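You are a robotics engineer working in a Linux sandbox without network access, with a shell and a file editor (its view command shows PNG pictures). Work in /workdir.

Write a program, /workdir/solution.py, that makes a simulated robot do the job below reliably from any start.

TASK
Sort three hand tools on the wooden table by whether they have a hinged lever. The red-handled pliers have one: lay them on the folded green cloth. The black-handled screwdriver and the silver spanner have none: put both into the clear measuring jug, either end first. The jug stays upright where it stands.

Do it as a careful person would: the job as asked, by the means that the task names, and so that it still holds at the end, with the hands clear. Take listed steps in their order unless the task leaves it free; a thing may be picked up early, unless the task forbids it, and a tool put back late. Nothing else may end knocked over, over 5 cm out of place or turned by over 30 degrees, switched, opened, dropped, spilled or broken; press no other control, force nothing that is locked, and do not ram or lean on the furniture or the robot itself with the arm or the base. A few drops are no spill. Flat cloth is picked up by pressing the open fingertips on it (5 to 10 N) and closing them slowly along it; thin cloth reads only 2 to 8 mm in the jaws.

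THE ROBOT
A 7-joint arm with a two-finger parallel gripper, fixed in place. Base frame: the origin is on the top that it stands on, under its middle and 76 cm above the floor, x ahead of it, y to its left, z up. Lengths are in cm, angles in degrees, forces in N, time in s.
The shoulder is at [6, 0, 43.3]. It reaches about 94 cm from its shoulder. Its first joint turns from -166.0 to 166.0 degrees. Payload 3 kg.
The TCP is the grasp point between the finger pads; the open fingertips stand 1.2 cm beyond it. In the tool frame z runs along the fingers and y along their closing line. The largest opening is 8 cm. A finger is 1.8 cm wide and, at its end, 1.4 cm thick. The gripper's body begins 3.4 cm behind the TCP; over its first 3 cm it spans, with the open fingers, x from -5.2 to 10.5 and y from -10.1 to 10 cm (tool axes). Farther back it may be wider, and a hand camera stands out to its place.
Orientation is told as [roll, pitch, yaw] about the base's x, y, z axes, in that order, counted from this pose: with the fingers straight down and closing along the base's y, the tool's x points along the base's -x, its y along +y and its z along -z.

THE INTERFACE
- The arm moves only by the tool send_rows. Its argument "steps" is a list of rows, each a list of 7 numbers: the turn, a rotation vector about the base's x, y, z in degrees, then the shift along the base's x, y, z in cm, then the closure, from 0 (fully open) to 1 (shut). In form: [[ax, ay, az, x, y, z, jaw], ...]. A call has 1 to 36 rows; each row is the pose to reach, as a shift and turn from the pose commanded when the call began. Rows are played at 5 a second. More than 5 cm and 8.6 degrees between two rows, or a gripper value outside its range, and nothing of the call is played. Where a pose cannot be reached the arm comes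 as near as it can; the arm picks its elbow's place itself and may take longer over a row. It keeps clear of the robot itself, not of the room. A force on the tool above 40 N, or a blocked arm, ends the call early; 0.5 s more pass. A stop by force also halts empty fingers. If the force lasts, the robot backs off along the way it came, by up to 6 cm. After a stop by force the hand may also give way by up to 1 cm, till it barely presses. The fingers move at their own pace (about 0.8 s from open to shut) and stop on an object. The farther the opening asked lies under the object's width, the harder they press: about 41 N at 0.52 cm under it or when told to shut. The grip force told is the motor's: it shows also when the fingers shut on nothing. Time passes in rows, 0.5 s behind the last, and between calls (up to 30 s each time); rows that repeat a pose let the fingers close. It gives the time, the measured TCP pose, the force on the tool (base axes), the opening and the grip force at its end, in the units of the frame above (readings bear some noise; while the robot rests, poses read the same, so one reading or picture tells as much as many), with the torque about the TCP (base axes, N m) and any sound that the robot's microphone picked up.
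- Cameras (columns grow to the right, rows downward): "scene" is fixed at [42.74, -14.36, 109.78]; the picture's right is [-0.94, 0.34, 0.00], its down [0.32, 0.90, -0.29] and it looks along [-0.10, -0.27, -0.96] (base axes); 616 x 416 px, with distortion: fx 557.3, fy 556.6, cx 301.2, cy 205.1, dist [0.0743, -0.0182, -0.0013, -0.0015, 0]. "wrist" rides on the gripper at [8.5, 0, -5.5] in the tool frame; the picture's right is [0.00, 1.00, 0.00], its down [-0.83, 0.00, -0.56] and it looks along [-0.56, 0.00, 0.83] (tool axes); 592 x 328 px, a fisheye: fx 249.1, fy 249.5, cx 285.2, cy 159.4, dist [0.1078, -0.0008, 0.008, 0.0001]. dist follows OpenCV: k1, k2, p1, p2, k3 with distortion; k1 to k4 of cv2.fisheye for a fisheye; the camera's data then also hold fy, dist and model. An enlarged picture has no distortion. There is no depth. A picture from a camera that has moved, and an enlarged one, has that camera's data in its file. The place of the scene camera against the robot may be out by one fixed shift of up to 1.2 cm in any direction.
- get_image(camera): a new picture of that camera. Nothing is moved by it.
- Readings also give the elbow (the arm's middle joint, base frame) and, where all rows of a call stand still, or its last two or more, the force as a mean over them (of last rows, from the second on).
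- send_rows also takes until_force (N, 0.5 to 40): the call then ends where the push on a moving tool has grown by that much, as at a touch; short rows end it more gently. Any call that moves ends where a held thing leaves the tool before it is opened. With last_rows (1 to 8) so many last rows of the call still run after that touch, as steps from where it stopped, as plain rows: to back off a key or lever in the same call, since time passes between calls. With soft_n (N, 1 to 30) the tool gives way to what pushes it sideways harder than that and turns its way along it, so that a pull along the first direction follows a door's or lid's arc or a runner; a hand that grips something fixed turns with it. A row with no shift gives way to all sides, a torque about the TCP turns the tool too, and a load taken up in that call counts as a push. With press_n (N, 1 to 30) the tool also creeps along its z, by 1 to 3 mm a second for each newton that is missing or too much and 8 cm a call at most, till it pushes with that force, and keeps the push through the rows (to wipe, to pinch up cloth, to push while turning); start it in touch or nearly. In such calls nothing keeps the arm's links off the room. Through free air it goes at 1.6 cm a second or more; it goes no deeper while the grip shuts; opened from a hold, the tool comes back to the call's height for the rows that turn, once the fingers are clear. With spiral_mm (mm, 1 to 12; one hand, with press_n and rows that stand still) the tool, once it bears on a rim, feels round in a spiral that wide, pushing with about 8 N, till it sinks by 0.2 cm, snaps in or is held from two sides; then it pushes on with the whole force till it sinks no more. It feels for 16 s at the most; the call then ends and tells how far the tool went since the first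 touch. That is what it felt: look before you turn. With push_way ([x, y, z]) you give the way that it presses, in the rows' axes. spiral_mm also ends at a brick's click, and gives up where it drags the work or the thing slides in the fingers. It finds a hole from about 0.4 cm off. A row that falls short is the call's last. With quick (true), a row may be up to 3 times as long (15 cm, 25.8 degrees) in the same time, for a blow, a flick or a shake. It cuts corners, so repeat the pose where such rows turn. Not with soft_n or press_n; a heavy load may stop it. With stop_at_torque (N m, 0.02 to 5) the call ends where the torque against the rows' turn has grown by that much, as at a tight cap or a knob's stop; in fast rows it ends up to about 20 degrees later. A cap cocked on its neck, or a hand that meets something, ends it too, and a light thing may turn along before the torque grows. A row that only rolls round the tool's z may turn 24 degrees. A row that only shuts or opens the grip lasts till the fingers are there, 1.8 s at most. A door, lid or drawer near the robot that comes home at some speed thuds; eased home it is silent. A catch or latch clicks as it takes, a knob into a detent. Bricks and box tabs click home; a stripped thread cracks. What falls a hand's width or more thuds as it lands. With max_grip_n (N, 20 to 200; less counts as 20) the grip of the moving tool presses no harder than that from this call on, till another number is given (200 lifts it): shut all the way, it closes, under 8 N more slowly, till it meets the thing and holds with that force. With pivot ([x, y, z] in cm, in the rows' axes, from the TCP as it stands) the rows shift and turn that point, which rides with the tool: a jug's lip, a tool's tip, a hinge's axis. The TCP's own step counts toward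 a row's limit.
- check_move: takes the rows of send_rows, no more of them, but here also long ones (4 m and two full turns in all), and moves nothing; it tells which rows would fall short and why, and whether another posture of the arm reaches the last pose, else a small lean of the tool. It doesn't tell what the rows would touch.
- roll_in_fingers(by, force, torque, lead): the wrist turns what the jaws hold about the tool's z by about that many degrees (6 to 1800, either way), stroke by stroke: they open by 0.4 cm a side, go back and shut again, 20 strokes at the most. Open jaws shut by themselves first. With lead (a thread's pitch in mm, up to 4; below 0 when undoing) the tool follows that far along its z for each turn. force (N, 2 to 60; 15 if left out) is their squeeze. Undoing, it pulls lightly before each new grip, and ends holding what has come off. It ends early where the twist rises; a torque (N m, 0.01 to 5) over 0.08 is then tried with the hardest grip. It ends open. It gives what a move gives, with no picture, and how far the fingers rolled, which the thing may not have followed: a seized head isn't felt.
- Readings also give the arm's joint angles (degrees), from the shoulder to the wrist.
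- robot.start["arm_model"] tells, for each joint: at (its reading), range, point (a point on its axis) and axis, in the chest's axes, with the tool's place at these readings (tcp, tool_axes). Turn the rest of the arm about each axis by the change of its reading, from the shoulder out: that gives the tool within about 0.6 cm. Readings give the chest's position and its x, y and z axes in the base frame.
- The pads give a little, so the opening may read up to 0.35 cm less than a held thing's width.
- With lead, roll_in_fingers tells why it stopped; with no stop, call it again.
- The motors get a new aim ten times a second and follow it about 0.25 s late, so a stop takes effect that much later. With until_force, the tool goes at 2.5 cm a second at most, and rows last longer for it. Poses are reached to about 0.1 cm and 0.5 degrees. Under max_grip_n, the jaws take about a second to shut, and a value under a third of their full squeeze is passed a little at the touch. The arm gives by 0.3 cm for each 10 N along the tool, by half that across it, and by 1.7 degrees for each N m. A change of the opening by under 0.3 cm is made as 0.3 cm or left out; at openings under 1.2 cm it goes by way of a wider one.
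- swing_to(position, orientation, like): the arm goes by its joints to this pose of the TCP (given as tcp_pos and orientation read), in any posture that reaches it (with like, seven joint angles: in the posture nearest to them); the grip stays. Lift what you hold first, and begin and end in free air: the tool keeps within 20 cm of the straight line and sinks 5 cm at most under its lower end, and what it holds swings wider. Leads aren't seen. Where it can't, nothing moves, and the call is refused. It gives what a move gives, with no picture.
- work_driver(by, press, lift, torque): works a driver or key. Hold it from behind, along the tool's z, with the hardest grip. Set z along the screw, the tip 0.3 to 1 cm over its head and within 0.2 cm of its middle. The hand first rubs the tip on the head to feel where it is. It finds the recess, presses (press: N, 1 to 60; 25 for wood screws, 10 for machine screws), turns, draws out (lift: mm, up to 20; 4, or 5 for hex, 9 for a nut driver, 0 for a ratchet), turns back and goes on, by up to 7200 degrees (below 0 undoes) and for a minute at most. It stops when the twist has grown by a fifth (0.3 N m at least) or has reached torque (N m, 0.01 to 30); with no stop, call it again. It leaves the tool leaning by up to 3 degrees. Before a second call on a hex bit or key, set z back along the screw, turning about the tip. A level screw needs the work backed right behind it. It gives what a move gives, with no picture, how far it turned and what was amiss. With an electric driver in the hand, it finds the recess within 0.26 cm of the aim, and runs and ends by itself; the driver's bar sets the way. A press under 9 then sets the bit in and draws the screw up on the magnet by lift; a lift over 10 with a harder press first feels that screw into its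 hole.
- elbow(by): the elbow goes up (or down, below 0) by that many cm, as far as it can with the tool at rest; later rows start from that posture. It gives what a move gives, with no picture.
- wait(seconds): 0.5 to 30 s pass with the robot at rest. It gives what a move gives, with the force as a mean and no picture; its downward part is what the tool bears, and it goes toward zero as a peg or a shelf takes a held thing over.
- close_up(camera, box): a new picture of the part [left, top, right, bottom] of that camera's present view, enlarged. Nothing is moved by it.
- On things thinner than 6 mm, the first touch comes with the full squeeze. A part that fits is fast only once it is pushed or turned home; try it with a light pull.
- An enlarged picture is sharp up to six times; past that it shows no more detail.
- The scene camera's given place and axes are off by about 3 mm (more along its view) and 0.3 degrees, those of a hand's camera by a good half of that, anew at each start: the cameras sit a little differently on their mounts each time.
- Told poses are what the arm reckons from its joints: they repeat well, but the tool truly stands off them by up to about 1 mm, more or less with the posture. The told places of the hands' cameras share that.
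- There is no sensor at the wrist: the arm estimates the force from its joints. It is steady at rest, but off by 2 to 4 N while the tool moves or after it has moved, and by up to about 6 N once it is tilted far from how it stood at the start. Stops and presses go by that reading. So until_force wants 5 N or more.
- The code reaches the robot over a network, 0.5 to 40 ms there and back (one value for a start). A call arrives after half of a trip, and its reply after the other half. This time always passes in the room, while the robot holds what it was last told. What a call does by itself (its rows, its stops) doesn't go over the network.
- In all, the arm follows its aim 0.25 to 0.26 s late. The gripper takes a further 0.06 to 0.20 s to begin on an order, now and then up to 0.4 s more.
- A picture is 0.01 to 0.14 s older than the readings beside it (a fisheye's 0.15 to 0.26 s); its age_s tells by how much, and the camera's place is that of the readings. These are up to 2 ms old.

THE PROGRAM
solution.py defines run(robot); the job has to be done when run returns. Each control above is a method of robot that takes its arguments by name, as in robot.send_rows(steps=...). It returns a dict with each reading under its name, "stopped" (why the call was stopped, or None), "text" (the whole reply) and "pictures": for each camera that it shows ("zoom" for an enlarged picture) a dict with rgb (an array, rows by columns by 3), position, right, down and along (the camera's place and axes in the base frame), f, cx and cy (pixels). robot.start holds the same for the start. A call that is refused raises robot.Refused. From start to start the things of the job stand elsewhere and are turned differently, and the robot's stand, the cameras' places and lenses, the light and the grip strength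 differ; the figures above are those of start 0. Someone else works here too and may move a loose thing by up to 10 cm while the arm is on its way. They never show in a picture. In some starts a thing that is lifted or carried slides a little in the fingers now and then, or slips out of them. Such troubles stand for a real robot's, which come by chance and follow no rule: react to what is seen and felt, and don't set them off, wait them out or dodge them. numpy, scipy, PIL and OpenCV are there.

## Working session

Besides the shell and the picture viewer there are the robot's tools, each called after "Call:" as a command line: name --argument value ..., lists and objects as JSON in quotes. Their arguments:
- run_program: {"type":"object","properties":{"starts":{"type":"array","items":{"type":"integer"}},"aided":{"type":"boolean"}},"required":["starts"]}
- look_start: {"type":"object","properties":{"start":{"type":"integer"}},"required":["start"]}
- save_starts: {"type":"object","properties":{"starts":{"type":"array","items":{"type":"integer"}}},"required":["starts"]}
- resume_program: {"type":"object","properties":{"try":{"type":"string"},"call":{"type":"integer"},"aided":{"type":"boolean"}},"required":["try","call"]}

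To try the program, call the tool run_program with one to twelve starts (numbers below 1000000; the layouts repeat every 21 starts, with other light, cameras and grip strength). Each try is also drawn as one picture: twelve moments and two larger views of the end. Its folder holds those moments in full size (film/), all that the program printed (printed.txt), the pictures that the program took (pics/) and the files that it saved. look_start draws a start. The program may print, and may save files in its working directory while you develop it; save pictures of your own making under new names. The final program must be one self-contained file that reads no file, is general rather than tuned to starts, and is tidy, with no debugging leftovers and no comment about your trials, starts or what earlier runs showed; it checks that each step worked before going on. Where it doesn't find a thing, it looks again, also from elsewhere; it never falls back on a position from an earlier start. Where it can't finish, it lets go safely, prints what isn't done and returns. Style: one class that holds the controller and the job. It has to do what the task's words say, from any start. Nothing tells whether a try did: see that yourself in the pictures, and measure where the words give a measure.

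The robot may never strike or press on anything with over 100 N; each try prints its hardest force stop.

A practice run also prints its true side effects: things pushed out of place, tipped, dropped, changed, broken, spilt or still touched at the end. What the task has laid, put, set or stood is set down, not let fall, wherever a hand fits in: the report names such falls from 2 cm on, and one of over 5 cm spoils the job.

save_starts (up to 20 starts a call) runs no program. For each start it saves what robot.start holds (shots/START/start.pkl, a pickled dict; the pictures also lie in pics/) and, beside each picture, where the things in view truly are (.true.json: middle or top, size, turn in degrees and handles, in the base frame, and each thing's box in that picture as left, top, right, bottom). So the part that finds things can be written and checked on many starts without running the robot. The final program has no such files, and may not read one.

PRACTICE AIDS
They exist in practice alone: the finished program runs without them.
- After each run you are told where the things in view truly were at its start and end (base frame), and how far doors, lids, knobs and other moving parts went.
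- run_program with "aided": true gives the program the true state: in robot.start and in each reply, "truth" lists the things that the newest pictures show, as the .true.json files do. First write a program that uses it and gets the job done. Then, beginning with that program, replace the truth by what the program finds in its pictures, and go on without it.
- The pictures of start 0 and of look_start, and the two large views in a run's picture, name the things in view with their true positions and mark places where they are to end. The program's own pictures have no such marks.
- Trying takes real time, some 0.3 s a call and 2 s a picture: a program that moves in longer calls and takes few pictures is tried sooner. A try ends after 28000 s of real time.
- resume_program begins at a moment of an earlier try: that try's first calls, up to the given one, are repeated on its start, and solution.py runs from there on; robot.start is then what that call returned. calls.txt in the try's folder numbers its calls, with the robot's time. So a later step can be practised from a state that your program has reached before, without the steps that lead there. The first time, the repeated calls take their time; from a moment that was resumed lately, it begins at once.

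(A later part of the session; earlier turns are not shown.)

```bash
cd /workdir/dev; cat src/30_class.py
```

```text
class ToolSorter:
    """The controller and the job."""

    def __init__(self, robot):
        self.robot = robot
        self.reading = robot.start
        self.position, self.axes = self.measured_pose()
        self.opening = MAX_OPENING
        model = robot.start["arm_model"]
        self.model = {key: np.array(value, float) for key, value in model.items()}
        self.shoulder = self.model["point"][0] + robot.start["chest position"]
        self.low_limits, self.high_limits = (self.model["range"] + [8, -8]).T.copy()
        self.low_limits[[1, 3]] = -50, 33
        self.mid_roll = self.model["range"][6].mean()
        self.camera_place = (robot.start["pictures"]["wrist"]["position"] - self.position) @ self.axes
        self.things = {}
        self.handle_yaw = None
        self.jug_contents = {}
        self.surveyed, self.handled, self.done = set(), set(), set()
        self.missed_holds = []
        self.held = None
        self.seen_free = np.zeros(GRID_SHAPE, bool)
        self.seen_blocked = np.zeros(GRID_SHAPE, bool)
        self.bare_table = np.zeros(GRID_SHAPE[:2], bool)
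        self.clutter_distance = np.full(GRID_SHAPE, 50.0, np.float32)

    # ------------------------------------------------------------------ the arm's kinematics

    def forward(self, joints):
        """For postures (n, 7): the TCP, the hand's axes, and a point and the axis of each joint."""
        axes = np.tile(np.eye(3), (len(joints), 1, 1))
        shift = np.tile(np.array(self.robot.start["chest position"], float), (len(joints), 1))
        pivots, directions = [], []
        for point, axis, change in zip(self.model["point"], unit(self.model["axis"]),
                                       (joints - self.model["at"]).T):
            pivots.append(axes @ point + shift)
            directions.append(axes @ axis)
            axes = axes @ turn(axis, change)
            shift = pivots[-1] - axes @ point
        hand = Rotation.from_matrix(self.model["tool_axes"].T).as_matrix()
        return axes @ self.model["tcp"] + shift, axes @ hand, np.stack(pivots, 1), np.stack(directions, 1)

    def refine(self, joints, position, axes, rounds=40):
        """Postures near the given ones for these hand poses, and whether each reaches its pose."""
        joints = np.clip(joints, self.low_limits, self.high_limits)
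        for done in range(rounds + 1):
            tcp, hand, pivots, directions = self.forward(joints)
            twist = Rotation.from_matrix(axes @ hand.swapaxes(1, 2)).as_rotvec()
            error = np.hstack([position - tcp, 25 * twist])
            size = np.linalg.norm(error, axis=1, keepdims=True)
            if done == rounds:
                return joints, size[:, 0] < 0.1
            error *= np.minimum(1, 12 / (size + 1e-9))
            jacobian = np.concatenate([np.cross(directions, tcp[:, None] - pivots), 25 * directions], 2)
            wish = np.zeros_like(joints)
            if done < rounds - 10:
                wish[:, 2] = -0.2 * np.radians(joints[:, 2])
            free = np.ones_like(joints)
            for _ in range(2):
                usable = jacobian * free[..., None]
                rest = error - np.einsum("nj,nji->ni", wish, usable)
                weights = np.linalg.solve(usable.swapaxes(1, 2) @ usable + 2 * np.eye(6), rest[..., None])
                step = np.degrees(wish * free + (usable @ weights)[..., 0])
                free *= ~((joints <= self.low_limits) & (step < 0) | (joints >= self.high_limits) & (step > 0))
            joints = np.clip(joints + step, self.low_limits, self.high_limits)

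    def wrist_roll(self, position, axes, near):
        """The angle of the last joint, the one nearest to `near`, once the hand is set upright."""
        return near + wrap(bearing(position - self.shoulder) - yaw_and_swing(axes)[0] - near)

    def present_roll(self):
        return self.wrist_roll(self.position, self.axes, self.joints[4] + self.joints[6])

    def upright(self, position, roll):
        """The axes of the upright hand at a position, for an angle of the last joint."""
        return aim(bearing(position - self.shoulder) - roll, 0.0)

    def postures(self, position, axes):
        """The posture in which the upright hand tilts into each pose, and its cost (infinite if none).

        A posture costs more the more it is twisted and the closer it comes to a joint's limit.
        """
        offset = position - 21 * axes[:, :, 2] - self.shoulder
        stretch = np.clip(np.hypot(offset[:, 0], offset[:, 1]), 20, 72)
        roll = self.wrist_roll(position, axes, self.mid_roll)
        joints = np.zeros((len(position), 7))
        joints[:, 0], joints[:, 5], joints[:, 6] = bearing(offset), 55, roll
        joints[:, 1], joints[:, 3] = 1.3 * stretch - 35, 190 - 1.6 * stretch
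        joints, reached = self.refine(joints, position, axes)
        slack = np.minimum(joints - self.low_limits, self.high_limits - joints)
        cost = (((roll - self.mid_roll) / 160) ** 4 + (joints[:, 2] / 60) ** 2 + (joints[:, 4] / 140) ** 2
                + np.clip(1 - joints[:, 5] / 25, 0, 1) + 0.6 * (np.maximum(0, 1 - slack / 12) ** 2).sum(1))
        return joints, np.where(reached & (self.arm_clearance(joints) > 1.0), cost, np.inf)

    # ------------------------------------------------------------------ room to move

    def cloth_margin(self, points):
        """How far inside the cloth's edge points lie, as seen from above."""
        if "cloth" not in self.things:
            return np.full(points.shape[:-1], -np.inf)
        position, axes = frame_of(self.things["cloth"])
        return (SIZES["cloth"][:2] - np.abs((points - position) @ axes)[..., :2]).min(-1)

    def resting_frame(self, name, poses):
        """Position and axes of a thing at these poses; a tool lies higher on the cloth."""
        position, axes = frame_of(poses)
        if name in TOOLS:
            position = position + SIZES["cloth"][2] * UP * (self.cloth_margin(position) > 0)[..., None]
        return position, axes

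    def thing_distance(self, name, points):
        """Distance of points from a thing. An unseen handle of the jug counts as all round it."""
        position, axes = self.resting_frame(name, self.things[name])
        if name != "jug":
            length, width, height = SIZES[name]
            return box_distance((points - position) @ axes, (-length, -width, -5), (length, width, height))
        local = (points - position) @ turn(UP, self.handle_yaw or 0)
        section = np.stack([np.hypot(local[..., 0], local[..., 1]), np.zeros(local.shape[:-1]), local[..., 2]], -1)
        local = section if self.handle_yaw is None else local
        return np.min([box_distance(section, (-JUG_RIM, -9, -5), (JUG_RIM, 9, JUG_HEIGHT - 3)),
                       box_distance(section, (JUG_RIM - 0.3, -9, 0), (JUG_RIM, 9, JUG_HEIGHT)),
                       box_distance(np.abs(local), (JUG_RIM, -2, 10), (JUG_SPOUT, 2, JUG_HEIGHT)),
                       box_distance(local, (JUG_FOOT, -1.6, -5), (JUG_HANDLE, 1.6, JUG_HANDLE_TOP))]
                      + [np.linalg.norm(points - position - spine[-1], axis=-1) - SIZES[tool][1]
                         for tool, spine in self.jug_contents.items()], 0)

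    def clearance(self, points, ignore=()):
        """Distance of points from the clutter, the stand and the known things; not from the table."""
        flat = points.reshape(-1, 3)
        distance = ndimage.map_coordinates(self.clutter_distance, (flat - GRID_LOW).T, order=1, mode="nearest")
        near = flat[:, 0] < STAND_BOXES[0][1][0] + 12
        for low, high in STAND_BOXES:
            distance[near] = np.minimum(distance[near], box_distance(flat[near], low, high))
        for name, pose in self.things.items():
            near = (np.abs(flat[:, 0] - pose[0]) < 22) & (np.abs(flat[:, 1] - pose[1]) < 22)
            if name not in ignore:
                distance[near] = np.minimum(distance[near], self.thing_distance(name, flat[near]))
        return distance.reshape(points.shape[:-1])

    def arm_clearance(self, joints):
        """How far the elbow, forearm and wrist stay from everything, the robot's column included."""
        tcp, hand, pivots, _ = self.forward(joints)
        elbow, wrist, along = pivots[:, 3], pivots[:, 4], hand[:, :, 2]
        centres = np.stack([elbow + (wrist - elbow) * part for part in (0, 0.3, 0.6, 0.8, 1)]
                           + [tcp - along * back for back in (14, 21, 27)], 1)
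        distance = np.minimum(self.clearance(centres), centres[..., 2])
        column = centres[:, 3:] - self.shoulder
        column[..., 2] = np.maximum(column[..., 2], 0)
        distance[:, 3:] = np.minimum(distance[:, 3:], np.linalg.norm(column, axis=-1) - 10)
        return (distance - [9, 8, 8, 8, 7, 5, 5.5, 5.5]).min(1)

    def table_room(self, points, ignore=()):
        """How far the table is bare round the place under each point."""
        cells = np.moveaxis(np.indices(GRID_SHAPE[:2] + (1,))[..., 0], 0, -1) + GRID_LOW
        bare = ndimage.binary_closing(self.bare_table, np.ones((9, 9))) & (self.clearance(cells, ignore) > 0)
        return ndimage.map_coordinates(ndimage.distance_transform_edt(bare),
                                       np.moveaxis((points - GRID_LOW)[..., :2], -1, 0), order=1)

    # ------------------------------------------------------------------ moving

    @staticmethod
    def require(condition, trouble):
        """End the present step, which the job then takes up afresh, unless a condition holds."""
        if not condition:
            raise RuntimeError(trouble)

    @property
    def joints(self):
        return np.array(self.reading["joint angles"], float)

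    def measured_pose(self):
        turned = Rotation.from_euler("xyz", self.reading["orientation"], degrees=True).as_matrix()
        return np.array(self.reading["tcp_pos"], float), turned @ FINGERS_DOWN

    def rows(self, positions, axes):
        turns = Rotation.from_matrix(axes @ self.axes.T).as_rotvec(degrees=True)
        closure = np.full(len(turns), 1 - self.opening / MAX_OPENING)
        return np.column_stack([turns, positions - self.position, closure]).tolist()

    def follow(self, positions, axes, pace, **options):
        """Go through hand poses at `pace` cm a row, starting and ending softly; True on arrival."""
        positions = np.vstack([self.position, positions])
        axes = np.concatenate([self.axes[None], np.broadcast_to(axes, (len(positions) - 1, 3, 3))])
        turns = Rotation.from_matrix(axes)
        steps = (turns[1:] * turns[:-1].inv()).as_rotvec()
        lengths = np.maximum(np.linalg.norm(np.diff(positions, axis=0), axis=1),
                             32 * np.linalg.norm(steps, axis=1)) + 1e-6
        marks = np.concatenate([[0], np.cumsum(lengths)])
        for begin, end in itertools.pairwise(np.linspace(0, marks[-1], int(marks[-1] / pace / 30) + 2)):
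            count = int(np.ceil((end - begin) / pace)) + 2
            speeds = np.minimum(np.minimum(np.arange(count), np.arange(count)[::-1]) + 1, 2.5)
            parts = np.append(np.cumsum(speeds) / speeds.sum(), [1.0, 1.0])
            place = np.interp(begin + parts * (end - begin), marks, np.arange(len(marks)))
            leg = np.minimum(place.astype(int), len(steps) - 1)
            part = (place - leg)[:, None]
            way = positions[leg] * (1 - part) + positions[leg + 1] * part
            way_axes = (Rotation.from_rotvec(steps[leg] * part) * turns[leg]).as_matrix()
            self.reading = self.robot.send_rows(steps=self.rows(way, way_axes), **options)
            position, hand = self.measured_pose()
            turned = Rotation.from_matrix(hand @ way_axes[-1].T).magnitude()
            arrived = not self.reading["stopped"] and np.linalg.norm(position - way[-1]) < 0.6 and turned < 0.04
            self.position, self.axes = (way[-1], way_axes[-1]) if arrived else (position, hand)
            self.check_grip()
            if not arrived:
                return False
        return True

    def shift(self, by, pace=3.0, **options):
        return self.follow(self.position + by, self.axes, pace, **options)

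    def set_opening(self, opening):
        """Move the fingers and wait for them; gives the gap that is left."""
        self.opening = opening
        self.reading = self.robot.send_rows(steps=self.rows(self.position[None], self.axes[None]) * 7)
        return self.reading["finger_gap"]

    def check_grip(self):
        """Notice when the fingers have closed on nothing; the tool is then to be looked for below."""
        if self.held and self.reading["finger_gap"] < 0.4 * self.held.width:
            raise RuntimeError(f"the {self.release()} slipped out of the fingers")

    def release(self):
        """Note that the held tool lies about where the hand has it now; gives its name."""
        hold, self.held = self.held, None
        centre = self.position + self.axes @ hold.position
        self.things[hold.name] = np.append(centre[:2], bearing(self.axes @ hold.axes[:, 0]))
        self.surveyed.discard(hold.name)
        self.handled.add(hold.name)
        return hold.name

    def body_points(self, hold=None):
        """Points on the hand and on a tool in it (the held one by default), in the tool frame."""
        hold = hold or self.held
        if hold is None:
            return hand_points(max(self.opening, self.reading["finger_gap"]), 3.0)
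        return np.vstack([hand_points(hold.opening, 3.0), placed(tool_points(hold.name), hold.position, hold.axes)])

    def playable(self, positions, axes):
        """Whether the robot says that it can follow these hand poses from where it is."""
        try:
            answer = self.robot.check_move(steps=self.rows(positions, axes))
        except self.robot.Refused:
            return False
        return not answer["text"].startswith("would fall short")

    def glide(self, position, axes, then=()):
        """Go to a hand pose, rising over what stands in the way; True on arrival.

        Nothing moves unless the arm can make the whole way, and go on through the points `then`.
        """
        parts = np.linspace(0, 1, 29)[:, None]
        way = self.position + (position - self.position) * parts
        rolls = np.interp(parts[:, 0], [0, 1], [self.present_roll(), self.wrist_roll(position, axes, self.mid_roll)])
        swings = yaw_and_swing(self.axes)[1] * (1 - parts) + yaw_and_swing(axes)[1] * parts
        way_axes = Rotation.from_rotvec(swings).as_matrix() @ self.upright(way, rolls)
        points = placed(self.body_points(), way, way_axes)
        lifts = np.arange(0, 36, 2.0)
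        room = np.array([np.minimum(self.clearance(points + UP * lift), points[..., 2] + lift - 1).min(1)
                         for lift in lifts])
        free = room > np.minimum(4.0, np.minimum(room[0, 0] + 20 * parts, room[0, -1] + 20 * (1 - parts))).T - 0.1
        lift = (lifts[free.argmax(0)] * np.maximum(0, 1 - (3 * (parts - parts.T)) ** 2)).max(1)
        way = np.vstack([way + lift[:, None] * UP, position, *then])
        way_axes = np.concatenate([way_axes, [axes] * (1 + len(then))])
        if not (free.any(0).all() and self.playable(way, way_axes)):
            return False
        count = len(parts) + 1
        return self.follow(way[:count], way_axes[:count], 2.8 if self.held else 4.0)

    def turning_place(self, move):
        """Where the upright hand is to turn on its way to a move; with a tool, low over bare table."""
        depth = self.body_points()[:, 2].max()
        reaches, yaws, heights = combinations(np.arange(42, 67, 4), np.arange(-140, 141, 5),
                                              np.arange(0, 25, 6) + (6 if self.held else 24))
        feet = self.shoulder * [1, 1, 0] + reaches[:, None] * heading(yaws) + heights[:, None] * UP
        sweep = feet[:, None] + np.vstack([size * heading(np.arange(0, 360, 30)) for size in (4, 9, 14)])
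        costs = heights + np.where(self.clearance(sweep).min(1) > 4, 0, 1000)
        offset = self.held.position if self.held else np.zeros(3)
        for end in (self.position + self.axes @ offset, move.way[-1] + move.axes @ offset):
            risk = 0.0
            if self.held:
                under = np.concatenate([np.linspace(feet, end, 12, axis=1), sweep[:, 12:24]], 1)
                risk = (np.maximum(0, 1 - self.table_room(under) / 14) ** 2).reshape(-1, 2, 12).mean(2)
                risk, costs = risk[:, 0], costs + 60 * risk[:, 1]
            costs = costs + np.linalg.norm((feet - end)[:, :2], axis=1) * (1 + 6 * risk)
        return feet[costs.argmin()] + depth * UP

    def reach(self, moves):
        """Travel to the outer end of the first move that the arm can make; gives its index or None.

        The hand is set upright, turned, and only then tilted, so that the wrist never has to flip.
        """
        if not moves:
            return None
        place = self.turning_place(moves[0])
        axes = self.upright(place, np.clip(self.present_roll(), self.mid_roll - 145, self.mid_roll + 145))
        if not self.glide(place, axes):
            self.raise_elbow()
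            self.shift(6 * UP)
            self.require(self.glide(place + 6 * UP, axes), "the arm found no way on")
        if abs(self.joints[4]) > 20:
            self.raise_elbow()
        place = self.position
        for index, move in enumerate(moves[:8]):
            roll = self.wrist_roll(move.way[-1], move.axes, self.mid_roll)
            if (self.glide(place, self.upright(place, roll))
                    and self.glide(move.way[-1], move.axes, [*move.way[-2::-1], move.position])):
                return index
            self.require(not self.reading["stopped"], "the arm met something on its way")
        return None

    def raise_elbow(self):
        try:
            self.reading = self.robot.elbow(by=30)
        except self.robot.Refused:
            return
        self.position, self.axes = self.measured_pose()
        self.check_grip()

    def travel_to_best(self, positions, axes, costs):
        """Go to the cheapest of these hand poses that can be reached; True on arrival."""
        moves = self.best_moves(costs, positions, axes, positions[:, None])
        return self.reach([move for _, move in moves]) is not None

    # ------------------------------------------------------------------ looking

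    def picture(self, camera):
        if camera == "wrist":
            self.reading = self.robot.wait(seconds=0.5)
            self.check_grip()
        view = self.robot.get_image(camera=camera)["pictures"][camera]
        return self.develop(view, self.hand_outlines(self.held) if camera == "wrist" else [])

    def hand_outlines(self, hold):
        """Sets of points that outline the parts of the hand, and a tool in it, before the wrist camera."""
        parts = [box_skin(low, high, 0.5) for low, high in hand_boxes(self.reading["finger_gap"]) if high[0] < 2.5]
        if hold:
            parts.append(placed(1.15 * tool_points(hold.name), hold.position, hold.axes))
        return [placed(part, *self.measured_pose()) for part in parts]

    @staticmethod
    def develop(picture, covers):
        """A picture with its log colours and tones added, blank behind the given sets of points."""
        colour = cv2.GaussianBlur(np.log(picture["rgb"].astype(np.float32) + 12), (0, 0), 0.6)
        colour[silhouette(picture, covers)] = np.nan
        return dict(picture, colour=colour, tone=tones(colour))

    def hover_over(self, target, distance=48.0):
        """Bring the wrist camera over a point, looking down at it past the fingers."""
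        outward = bearing(target - self.shoulder)
        slants, yaws = combinations([0, 12, 24, 36], np.arange(-180, 180, 30))
        axes = turn(heading(outward - 90), slants) @ aim(outward + yaws, -26.0)
        sight = axes @ (turn([0, -1, 0], 26.0) @ UP)
        positions = target - distance * sight - axes @ self.camera_place
        room = self.clearance(placed(self.body_points(), positions, axes)).min(1)
        return self.travel_to_best(positions, axes, np.where(room > 4, slants / 25, np.inf))

    def stereo_pictures(self, view):
        """A wrist picture just taken and two more, from the corners of a level triangle."""
        views = [view]
        outward = bearing(self.position - self.shoulder)
        if np.linalg.norm((self.position - self.shoulder)[:2]) > 50:
            outward += 180
        for yaw in (outward + 35, outward - 90):
            self.shift(heading(yaw) * 11, pace=4.0)
            views.append(self.picture("wrist"))
        return views

    def map_clutter(self, views, centre, reach=45.0, step=0.25):
        """Add what three wrist pictures show of the heights round a centre to the clutter map."""
        first = views[0]
        ground = table_grid(centre, reach, step)
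        pixels = project(first, ground)
        heights = surface_heights(views, ground, step)
        woods = [wooden(view["tone"]).astype(np.float32) for view in views]
        wood = sample(woods[0], pixels) > 0.5
        coarse = ground[::4, ::4]
        rays = along_rays(first, coarse, np.arange(0.5, 30)[:, None, None])
        modelled = np.min([self.thing_distance(name, rays) for name in self.things]
                          + [box_distance(rays, *STAND_BOXES[0]),
                             np.linalg.norm((rays - self.shoulder)[..., :2], axis=-1) - 12], axis=(0, 1)) < 0.8
        modelled = cv2.resize(np.uint8(modelled), heights.shape, interpolation=cv2.INTER_NEAREST) > 0
        shown = np.isfinite(sample(first["tone"], pixels)[..., 0] + heights)
        solid = ndimage.binary_opening(~wood & ~modelled & shown, np.ones((5, 5)))
        # Thin and see-through parts match badly, so a tall reading spreads over all that hangs on it.
        tall = ndimage.grey_opening(np.where(solid & (heights > 5), heights, 0), 5)
        for _ in range(int(6 / step)):
            tall = np.where(tall > 0, tall, ndimage.grey_dilation(tall, 5) * solid)
        level = np.maximum((np.clip(np.nan_to_num(heights), 0, 3) + 0.7) * solid, tall)
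        level = np.where(shown & ~modelled, level, np.nan).astype(np.float32)

        low = np.maximum(np.append(np.round(centre[:2] - reach), 0) - GRID_LOW, 0).astype(int)
        part = np.s_[low[0]:low[0] + int(2 * reach), low[1]:low[1] + int(2 * reach), :34]
        cells = np.moveaxis(np.indices(GRID_SHAPE)[(slice(None), *part)], 0, -1) + GRID_LOW
        feet = first["position"] + (cells - first["position"]) * (
            first["position"][2] / np.maximum(first["position"][2] - cells[..., 2:], 1))
        spots = np.float32((feet - ground[0, 0])[..., :2] / step)
        surface = sample(level, spots)
        # Low things may have been moved, so there the newest look counts.
        renewed = (cells[..., 2] < 4) & (sample(np.float32(shown), spots) > 0.99)
        self.seen_blocked[part] &= ~renewed
        self.seen_free[part] &= ~renewed
        self.seen_blocked[part] |= cells[..., 2] < surface - 0.3
        self.seen_free[part] |= cells[..., 2] > surface + 4.0 * (surface > 0.3) - 0.3
        for view, mask in zip(views, woods):
            table = mask * (cv2.blur(np.nan_to_num(view["tone"][..., 2]), (7, 7)) < 0.11)
            self.bare_table[part[:2]] |= sample(table, project(view, cells[:, :, 0])) > 0.99
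            self.seen_free[part] |= (sample(mask, project(view, cells)) > 0.99) & (cells[..., 2] > 4)
        occupied = self.seen_blocked & ~self.seen_free
        if occupied.any():
            self.clutter_distance = ndimage.distance_transform_edt(~occupied).astype(np.float32) - 0.5
```

```bash
cd /workdir/dev; cat src/40_plan.py src/50_job.py
```

```text
    # ------------------------------------------------------------------ planning

    def crowding(self, points, ignore=()):
        """The cost of having each set of points (n, m, 3) near other things; infinite if too near."""
        room = (self.clearance(points, ignore) - np.clip(0.3 + 0.1 * points[..., 2], 0.3, 1.2)).min(-1)
        return np.where(room > 0, np.maximum(0, 1 - room / 2.5) ** 2, np.inf)

    def best_moves(self, costs, positions, axes, ways, keep=200):
        """Those of the cheaper hand poses that the arm reaches, as (index, move), best first."""
        order = np.argsort(costs)[:keep]
        order = order[np.isfinite(costs[order])]
        if not len(order):
            return []
        joints, posture_costs = self.postures(positions[order], axes[order])
        reached = self.refine(joints, ways[order, -1], axes[order], 15)[1]
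        totals = np.where(reached, costs[order] + posture_costs, np.inf)
        return [(order[k], Move(totals[k], positions[order[k]], axes[order[k]], ways[order[k]]))
                for k in np.argsort(totals) if np.isfinite(totals[k])]

    def hand_on(self, hold, poses):
        """The hand's positions and axes when the tool that it holds lies at these poses."""
        position, axes = self.resting_frame(hold.name, poses)
        axes = axes @ hold.axes.T
        return position - axes @ hold.position, axes

    @staticmethod
    def holds(name, use):
        """The ways to take a tool off the table for a use, with their costs.

        To hold it upright the fingers slant toward its far end, and the camera looks along it.
        """
        for x, y, width, cost in GRIPS[use][name]:
            if use == "upright":
                turns = [(180 * (x < 0), tilt, 0, abs(tilt + 39) / 25) for tilt in (-44, -39, -33)]
            else:
                turns = [(side, tilt, lean, abs(tilt) / 45 + abs(lean) / 10)
                         for side in (0, 180) for tilt in (-35, -18, 0, 18)
                         for lean in ((0, -8, 8, -16, 16) if use == "slide" and name != "spanner" else (0,))]
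            for (side, tilt, lean, extra), spare in itertools.product(turns, (2.6, 1.4)):
                axes, opening = turn([1, 0, 0], lean) @ aim(side, tilt), width + spare
                height = 0.1 - (hand_points(opening, 30) @ axes[2]).min()
                yield (cost + extra + (2.6 - spare) / 2,
                       Hold(name, -np.array([x, y, height]) @ axes, axes.T, width, opening))

    @staticmethod
    def grip_key(hold):
        """What tells one way of holding a tool from another, whatever the opening."""
        return hold.name, round((hold.position @ hold.axes)[0], 1), hold.axes.tobytes()

    def grasps(self, name, use):
        """The holds in which a tool can be taken where it lies, each with its move, best first."""
        pose = self.things[name]
        ignore = [name, "cloth"] if self.cloth_margin(pose) > 0 else [name]
        costs, holds = zip(*self.holds(name, use))
        positions, axes = map(np.array, zip(*[self.hand_on(hold, pose) for hold in holds]))
        costs = np.array(costs) + [
            self.crowding(placed(hand_points(hold.opening), position + LOOK_HEIGHT * UP * [[0], [0.5], [1]], hand),
                          ignore).max() + 2 * self.missed_holds.count(self.grip_key(hold))
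            for hold, position, hand in zip(holds, positions, axes)]
        moves = self.best_moves(costs, positions, axes, positions[:, None] + LOOK_HEIGHT * UP, len(holds))
        return [(holds[index], move) for index, move in moves]

    def cloth_moves(self, hold):
        """Moves that lay the pliers on the cloth; under the robot's stand they slide in level."""
        centre, cloth_axes = frame_of(self.things["cloth"])
        x, y, yaws = combinations(np.arange(-3, 3.1, 1.5), np.arange(-3, 3.1, 1.5), np.arange(0, 360, 15))
        poses = self.things["cloth"] + np.stack([x, y, yaws], -1) @ cloth_axes.T
        overhang = -self.cloth_margin(placed(tool_points("pliers"), *frame_of(poses))).min(1)
        costs = 0.5 * np.maximum(overhang, 0) ** 2 + 0.06 * (x ** 2 + y ** 2)
        cheap = np.argsort(costs)[:300]
        positions, axes = self.hand_on(hold, poses[cheap])
        body = self.body_points(hold)
        outward = unit(centre - np.clip(centre, *np.array(STAND_BOXES[0]) * [1, 1, 0]) + 1e-3 * heading(0))
        moves = []
        for slide in (0, 4, 8, 12):
            ways = positions[:, None] + slide * outward + UP * [[1.2], [LOOK_HEIGHT]]
            crowding = np.max([self.crowding(placed(body, position, axes), ["pliers", "cloth"])
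                               for position in (positions, ways[:, 0], ways.mean(1), ways[:, 1])], 0)
            moves += [move for _, move in self.best_moves(costs[cheap] + crowding + slide / 12, positions, axes, ways)]
            if any(move.cost < 1.5 + slide / 12 for move in moves):
                break
        return sorted(moves, key=lambda move: move.cost)

    def jug_moves(self, hold):
        """Moves that stand the tool in the jug on its far end, clear of what is in it already."""
        length, width, height = SIZES[hold.name]
        along = hold.axes[:, 0] * np.sign(hold.position @ hold.axes[:, 0])
        tip = hold.position + length * along + height / 2 * hold.axes[:, 2]
        centre = self.things["jug"] * [1, 1, 0]
        spots = np.vstack([np.zeros(3)] + [size * heading(np.arange(0, 360, 45)) for size in (1.1, 2.2)])
        yaws, leans, picks = combinations(np.arange(-105, 106, 15), [-6, 0, 6, 12], np.arange(len(spots)))
        axes = aim(yaws + bearing(centre - self.shoulder), np.degrees(np.arctan2(along[0], along[2])) + leans)
        # The tool goes in along its own length, through one point of the jug's mouth.
        down = axes @ along
        mouths, slopes = spots[picks] + JUG_HEIGHT * UP, down / down[:, 2:]
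        tips = mouths + slopes * (JUG_FLOOR - JUG_HEIGHT)
        tip_width = width if hold.name == "spanner" else 0.3
        margin = np.minimum(JUG_RIM - 0.3 - width - np.linalg.norm(mouths[:, :2], axis=1),
                            JUG_FOOT - 0.3 - tip_width - np.linalg.norm(tips[:, :2], axis=1))
        costs = np.where(margin > 1.0, (4 - margin) ** 2 / 8, np.inf)
        for spine in self.jug_contents.values():
            passing = mouths[:, None] + slopes[:, None] * (spine[:, 2:] - JUG_HEIGHT)
            costs += np.maximum(0, 3.0 - np.linalg.norm(passing - spine, axis=-1).min(1)) ** 2 / 2
        positions = centre + tips - axes @ tip
        some = np.isfinite(costs)
        costs[some] += self.crowding(placed(hand_points(hold.opening, 3.0), positions[some], axes[some]), [hold.name])
        ways = positions + mouths - tips - 3.5 * down
        return [move for _, move in self.best_moves(costs, positions, axes, ways[:, None], 400)]

    def table_costs(self, hold, poses, use):
        """The cost of leaving a tool at these poses on the table, to take it again for a use."""
        name = hold.name
        spine = placed(np.outer([-1, -0.5, 0, 0.5, 1], [SIZES[name][0], 0, 0]), *frame_of(poses))
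        room = self.table_room(spine, [name]).min(1)
        distance = np.linalg.norm((poses - self.things.get(name, self.position))[:, :2], axis=1)
        costs = (np.maximum(0, 8 - room) / 4 + distance / 50
                 + ((np.linalg.norm((poses - self.shoulder)[:, :2], axis=1) - 57) / 14) ** 2)
        costs[room < SIZES[name][1] + 1] = np.inf
        costs[np.argsort(costs)[500:]] = np.inf
        some = np.isfinite(costs)
        if some.any():
            costs[some] += self.crowding(placed(self.body_points(hold), *self.hand_on(hold, poses[some])), [name])
            later = min(self.holds(name, use), key=lambda entry: entry[0])[1]
            positions, axes = self.hand_on(later, poses[some])
            trouble = 2 * self.crowding(placed(hand_points(MAX_OPENING, 3.0), positions, axes), [name])
            costs[some] += np.minimum(trouble + self.postures(positions, axes)[1], 8)
        return costs

    def table_moves(self, hold):
        """Moves that lay the tool on the bare table, where it can be taken up in a better way."""
        poses = np.stack(combinations(np.arange(-20.0, 90, 5), np.arange(-80, 81, 5), np.arange(0, 360, 30)), -1)
        costs = self.table_costs(hold, poses, FINAL_USE[hold.name])
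        positions, axes = self.hand_on(hold, poses)
        return [move for _, move in self.best_moves(costs, positions, axes, positions[:, None] + 6 * UP)]

    def slide_moves(self, hold):
        """Moves that slide the tool straight over the table to where there is more room for it."""
        start = self.things[hold.name]
        lengths, yaws = combinations([5, 9, 13, 17], np.arange(0, 360, 15))
        shifts = lengths[:, None] * heading(yaws)
        costs = self.table_costs(hold, start + shifts, "flat")
        body = self.body_points(hold._replace(opening=hold.width))
        room = [self.clearance(placed(body, *self.hand_on(hold, start + part * shifts)), [hold.name]).min(1)
                for part in (0, 0.25, 0.5, 0.75)]
        costs[np.min(room, 0) < np.minimum(room[0], 1.5) - 0.2] = np.inf
        positions, axes = self.hand_on(hold, start + shifts)
        return [move for _, move in self.best_moves(costs, positions, axes, positions[:, None] + 6 * UP)]

    def final_moves(self, hold):
        return self.cloth_moves(hold) if hold.name == "pliers" else self.jug_moves(hold)

    def plan(self, name, use, endings):
        """Grasps for a use from which there are `endings` (moves for a hold), the best pair first."""
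        rated, ends = [], {}
        for hold, move in self.grasps(name, use):
            key = self.grip_key(hold)
            if key not in ends and len(ends) < 10 and not (len(rated) > 2 and move.cost > rated[0][0] - 1):
                ends[key] = min((end.cost for end in endings(hold)), default=np.inf)
            if np.isfinite(ends.get(key, np.inf)):
                rated = sorted(rated + [(move.cost + ends[key], hold, move)], key=lambda entry: entry[0])
        return [entry[1:] for entry in rated]

    # ------------------------------------------------------------------ finding the things

    def on_support(self, view, name, pose=None):
        """A picture for finding a tool: the cloth shows as table, and gives the level if the pose is on it."""
        if name not in TOOLS or "cloth" not in self.things:
            return view
        cloth = silhouette(view, [placed(1.1 * tool_points("cloth"), *frame_of(self.things["cloth"]))])
        tone = np.where((cloth & (view["tone"] @ GREEN > 0.5))[..., None], np.float32(0), view["tone"])
        level = 0.0 if pose is None else self.resting_frame(name, pose)[0][2]
        return dict(view, tone=tone, position=view["position"] - level * UP)

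    def settle(self, name, view, pose):
        """The score and the exact pose of a thing that a picture shows near a pose, at least in part."""
        view = self.on_support(view, name, pose)
        strides = [0.8, 0.8, 0 if name == "jug" else 4]
        pose, score = climb(lambda poses: pose_score(view, name, poses, 0.5, partly=True), pose, strides, 3)
        return score, sharpen(view, name, pose)[0]

    def spot(self, name, view, centre, reach, doubt=0.0):
        """Look for a thing round a centre in a picture, and note its pose if it shows well."""
        found = candidates(self.on_support(view, name), name, centre, reach)
        if not found or found[0][0] < SURE[name] + doubt:
            return False
        self.note(name, self.settle(name, view, found[0][1])[1])
        return True

    def confirm(self, name, view):
        """Whether a near picture shows a thing about where it was; its pose is then made exact."""
        score, pose = self.settle(name, view, self.things[name])
        if score > SURE[name] - 0.12:
            stayed = is_near(pose, self.things[name], 1.5, 8)
            self.note(name, pose)
            if stayed:
                return True
        self.surveyed.discard(name)
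        return False

    def note(self, name, pose):
        if name == "jug" and not is_near(pose, self.things.get(name), 2.0, 360):
            self.handle_yaw = None
        self.things[name] = pose

    def scan(self, names):
        """Note which of these things the scene camera shows to have moved."""
        view = self.picture("scene")
        for name in self.things.keys() & names:
            pose = self.things[name]
            found = candidates(view, name, pose, 20)
            there = [score for score, other in found if is_near(other, pose, 2.5, 360)]
            if found and found[0][0] > max([SURE[name]] + there) + 0.05:
                self.note(name, found[0][1])
                self.surveyed.discard(name)

    def park(self, side):
        """Raise the hand and bring it near the stand, turned aside from the scene camera's view."""
        camera = self.robot.start["pictures"]["scene"]
        middle = camera["position"] - camera["along"] * camera["position"][2] / camera["along"][2]
        yaw = bearing(middle - self.shoulder) + side
        yaws = np.arange(-180, 180, 30)
        positions = np.tile(self.shoulder + 42 * heading(yaw) + 5 * UP, (len(yaws), 1))
        return self.travel_to_best(positions, aim(yaws, 0.0), np.zeros(len(yaws)))

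    def leads(self, name):
        """Places to look for a thing: where it was, what the scene camera suggests, then all over."""
        if name in self.things:
            yield self.things[name]
        for side in (None, -60, 60):
            if side is None or self.park(side):
                for score, pose in candidates(self.picture("scene"), name, *WORK_AREA)[:3]:
                    if score > SURE[name] - 0.15:
                        yield pose
        for reach, yaws in ((38, np.arange(-75, 76, 50)), (70, np.arange(70, -71, -28))):
            yield from self.shoulder + reach * heading(yaws)

    def find(self, name):
        """Bring the wrist camera over a thing; gives the picture that shows it, or None."""
        tried = []
        for place in self.leads(name):
            if any(is_near(place, other, 6, 360) for other in tried):
                continue
            tried.append(place)
            for _ in range(3):
                if not self.hover_over(place * [1, 1, 0]):
                    break
                view = self.picture("wrist")
                if not self.spot(name, view, place, 26):
                    break
                if is_near(self.things[name], place, 7, 360):
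                    return view
                place = self.things[name]
        self.things.pop(name, None)
        return None

    def survey(self, name):
        """Find a thing and map what stands round it; True if it was found."""
        view = self.find(name)
        if view:
            for other, pose in self.things.items():
                if other != name and is_near(pose, self.things[name], 30, 360):
                    self.spot(other, view, pose, 18, doubt=0.12)
            views = self.stereo_pictures(view)
            self.map_clutter(views, self.things[name])
            if name == "jug":
                self.handle_yaw = handle_yaw(views, self.things[name])
        self.surveyed.add(name)
        return view is not None

    def in_place(self, name):
        """Look whether a tool is where it belongs."""
        view = self.find(GOALS[name])
        if view is None:
            return False
        if name == "pliers":
            return (self.spot(name, view, self.things["cloth"], 14)
                    and self.cloth_margin(placed(tool_points(name), *frame_of(self.things[name]))).min() > -2.5)
        for tool in (*self.jug_contents, name):
            score, spine = leaning_tool(view, tool, self.things["jug"])
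            if score > SURE_IN_JUG:
                self.jug_contents[tool] = spine
                self.things.pop(tool, None)
        return name in self.jug_contents

    # ------------------------------------------------------------------ handling the tools

    def take(self, name, grasps):
        """Grip a tool in the first hold that the arm reaches, looking at it again on the way down."""
        self.opening = max(hold.opening for hold, _ in grasps[:8])
        index = self.reach([move for _, move in grasps])
        if index is None:
            self.missed_holds += [self.grip_key(hold) for hold, _ in grasps[:8]]
            raise RuntimeError(f"the arm did not reach the {name}")
        hold = grasps[index][0]
        self.opening = hold.opening
        self.require(self.confirm(name, self.picture("wrist")), f"the {name} did not show where it was seen before")
        position, axes = self.hand_on(hold, self.things[name])
        self.follow(position + 4 * UP, axes, 2.5)
        if not self.follow(position, axes, 1.0, until_force=TOUCH):
            self.shift(0.2 * UP)
        # A finger may come down on the edge of the cloth.
        allowed = 0.6 + SIZES["cloth"][2] * (-5 < self.cloth_margin(position) < 5)
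        if self.position[2] < position[2] + allowed:
            gap = self.set_opening(0.0)
            if abs(gap - hold.width) < 0.15 * hold.width + 0.2:
                self.held = hold._replace(width=gap)
                return
        self.set_opening(hold.opening)
        self.shift(LOOK_HEIGHT * UP, 2.0)
        self.missed_holds.append(self.grip_key(hold))
        self.surveyed.discard(name)
        raise RuntimeError(f"the fingers did not get the {name}")

    def let_go(self, way):
        """Open the fingers and leave along a way."""
        opening = self.held.opening
        self.release()
        self.set_opening(opening)
        self.follow(way, self.axes, 2.0)

    def set_down(self, move, slack=1.5):
        """From the outer end of a move, lower the held tool until it rests, and let it go."""
        if not self.follow(np.vstack([move.way[-2::-1], move.position]), move.axes, 1.0, until_force=TOUCH):
            if np.linalg.norm(self.position - move.position) > slack:
                self.follow(move.way[move.way[:, 2] > self.position[2] - 0.5], move.axes, 2.0)
                raise RuntimeError(f"the {self.held.name} met something on the way down")
            self.shift(0.2 * UP)
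        self.let_go(move.way)

    def carry(self, moves):
        """Carry the held tool to the outer end of the first of these moves that the arm can make."""
        index = self.reach(moves)
        self.require(index is not None, f"no way was found to set the {self.held.name} down")
        return moves[index]

    def lay_on_table(self):
        self.set_down(self.carry(self.table_moves(self.held)))

    def approach(self, goal, travel):
        """Travel toward the cloth or the jug until it shows where it is expected; gives what `travel` does."""
        for _ in range(3):
            result = travel()
            if self.confirm(goal, self.picture("wrist")):
                return result
            self.require(self.survey(goal), f"the {goal} was not found")
        raise RuntimeError(f"the {goal} did not show where it was seen before")

    def lay_on_cloth(self):
        self.set_down(self.approach("cloth", lambda: self.carry(self.cloth_moves(self.held))))

    def face_jug(self):
        """Carry the tool up to the jug, with the hand still so steep that the camera sees the jug."""
        moves = self.jug_moves(self.held)
        self.require(moves, f"no way was found to stand the {self.held.name} in the jug")
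        yaw, above = yaw_and_swing(moves[0].axes)[0], moves[0].way[-1]
        tilts, backs = combinations([0, 10, 20, 30], [0, 5, 10])
        positions = (above - 0.4 * tilts[:, None] * heading(yaw)
                     - backs[:, None] * heading(bearing(above - self.shoulder)))
        looks = self.best_moves(tilts / 30 + backs / 10, positions, aim(yaw, tilts), positions[:, None])
        self.carry([move for _, move in looks])

    def stand_in_jug(self):
        self.approach("jug", self.face_jug)
        self.check_hold()
        yaw = yaw_and_swing(self.axes)[0]
        moves = self.jug_moves(self.held)
        moves.sort(key=lambda move: move.cost + abs(wrap(yaw_and_swing(move.axes)[0] - yaw)) / 60)
        move = next((move for move in moves[:12] if self.glide(move.way[-1], move.axes, [move.position])), None)
        self.require(move, f"no way was found to stand the {self.held.name} in the jug")
        self.scan(["jug"])
        self.require("jug" in self.surveyed, "the jug has been moved")
        self.set_down(move, slack=2.0)

    def check_hold(self):
        pass

    def slide(self):
        moves = self.slide_moves(self.held)
        for move in moves[:8]:
            if self.playable(move.position[None], move.axes[None]):
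                self.follow(move.position, move.axes, 1.0, until_force=2 * TOUCH)
                break
        self.let_go(self.position + LOOK_HEIGHT * UP)

    # ------------------------------------------------------------------ the job

    def advance(self, name, may_slide):
        """Bring a tool to its place if it can go there, else to a better spot; False if it can't be taken."""
        deliver = self.lay_on_cloth if name == "pliers" else self.stand_in_jug
        ways = [(FINAL_USE[name], self.final_moves, deliver), ("flat", self.table_moves, self.lay_on_table),
                ("slide", self.slide_moves, self.slide)]
        for use, endings, finish in ways[2:] if may_slide else ways[:2]:
            grasps = self.plan(name, use, endings)
            if grasps:
                self.take(name, grasps)
                if not may_slide:
                    del self.things[name]
                    self.shift(5 * UP, 1.5)
                finish()
                return True
        return False

    def step(self):
        """Clear up after the last step and check it, then take the next; False if there is none."""
        if self.held:
            self.lay_on_table()
        for name in TOOLS:
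            if name in self.handled - self.surveyed - self.done:
                if is_near(self.things[name], self.things.get(GOALS[name]), 18, np.inf) and self.in_place(name):
                    self.done.add(name)
        self.handled.clear()
        left = [name for name in TOOLS if name not in self.done]
        needed = list(dict.fromkeys([GOALS[name] for name in left[::-1]] + left[::-1]))
        if left:
            self.scan(needed)
        for name in needed:
            if name not in self.surveyed:
                self.survey(name)
        left = [name for name in left if {name, GOALS[name]} <= self.things.keys()]
        return any(self.advance(name, may_slide) for may_slide in (False, True) for name in left)

    def run(self):
        self.shift(UP * max(0.0, 48 - self.position[2]))
        view = self.picture("scene")
        for name in SURE:
            found = candidates(view, name, *WORK_AREA)
            if found and found[0][0] > SURE[name]:
                self.things[name] = found[0][1]
        fresh_looks = 1
        for _ in range(MAX_STEPS):
            try:
                if not self.step():
                    if len(self.done) == len(TOOLS) or not fresh_looks:
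                        break
                    fresh_looks -= 1
                    self.surveyed.clear()
            except (RuntimeError, self.robot.Refused) as trouble:
                print(f"Starting this step afresh: {trouble}.")
        for name in TOOLS:
            if name not in self.done:
                print(f"Not done: the {name} could not be brought to the {GOALS[name]}.")
```

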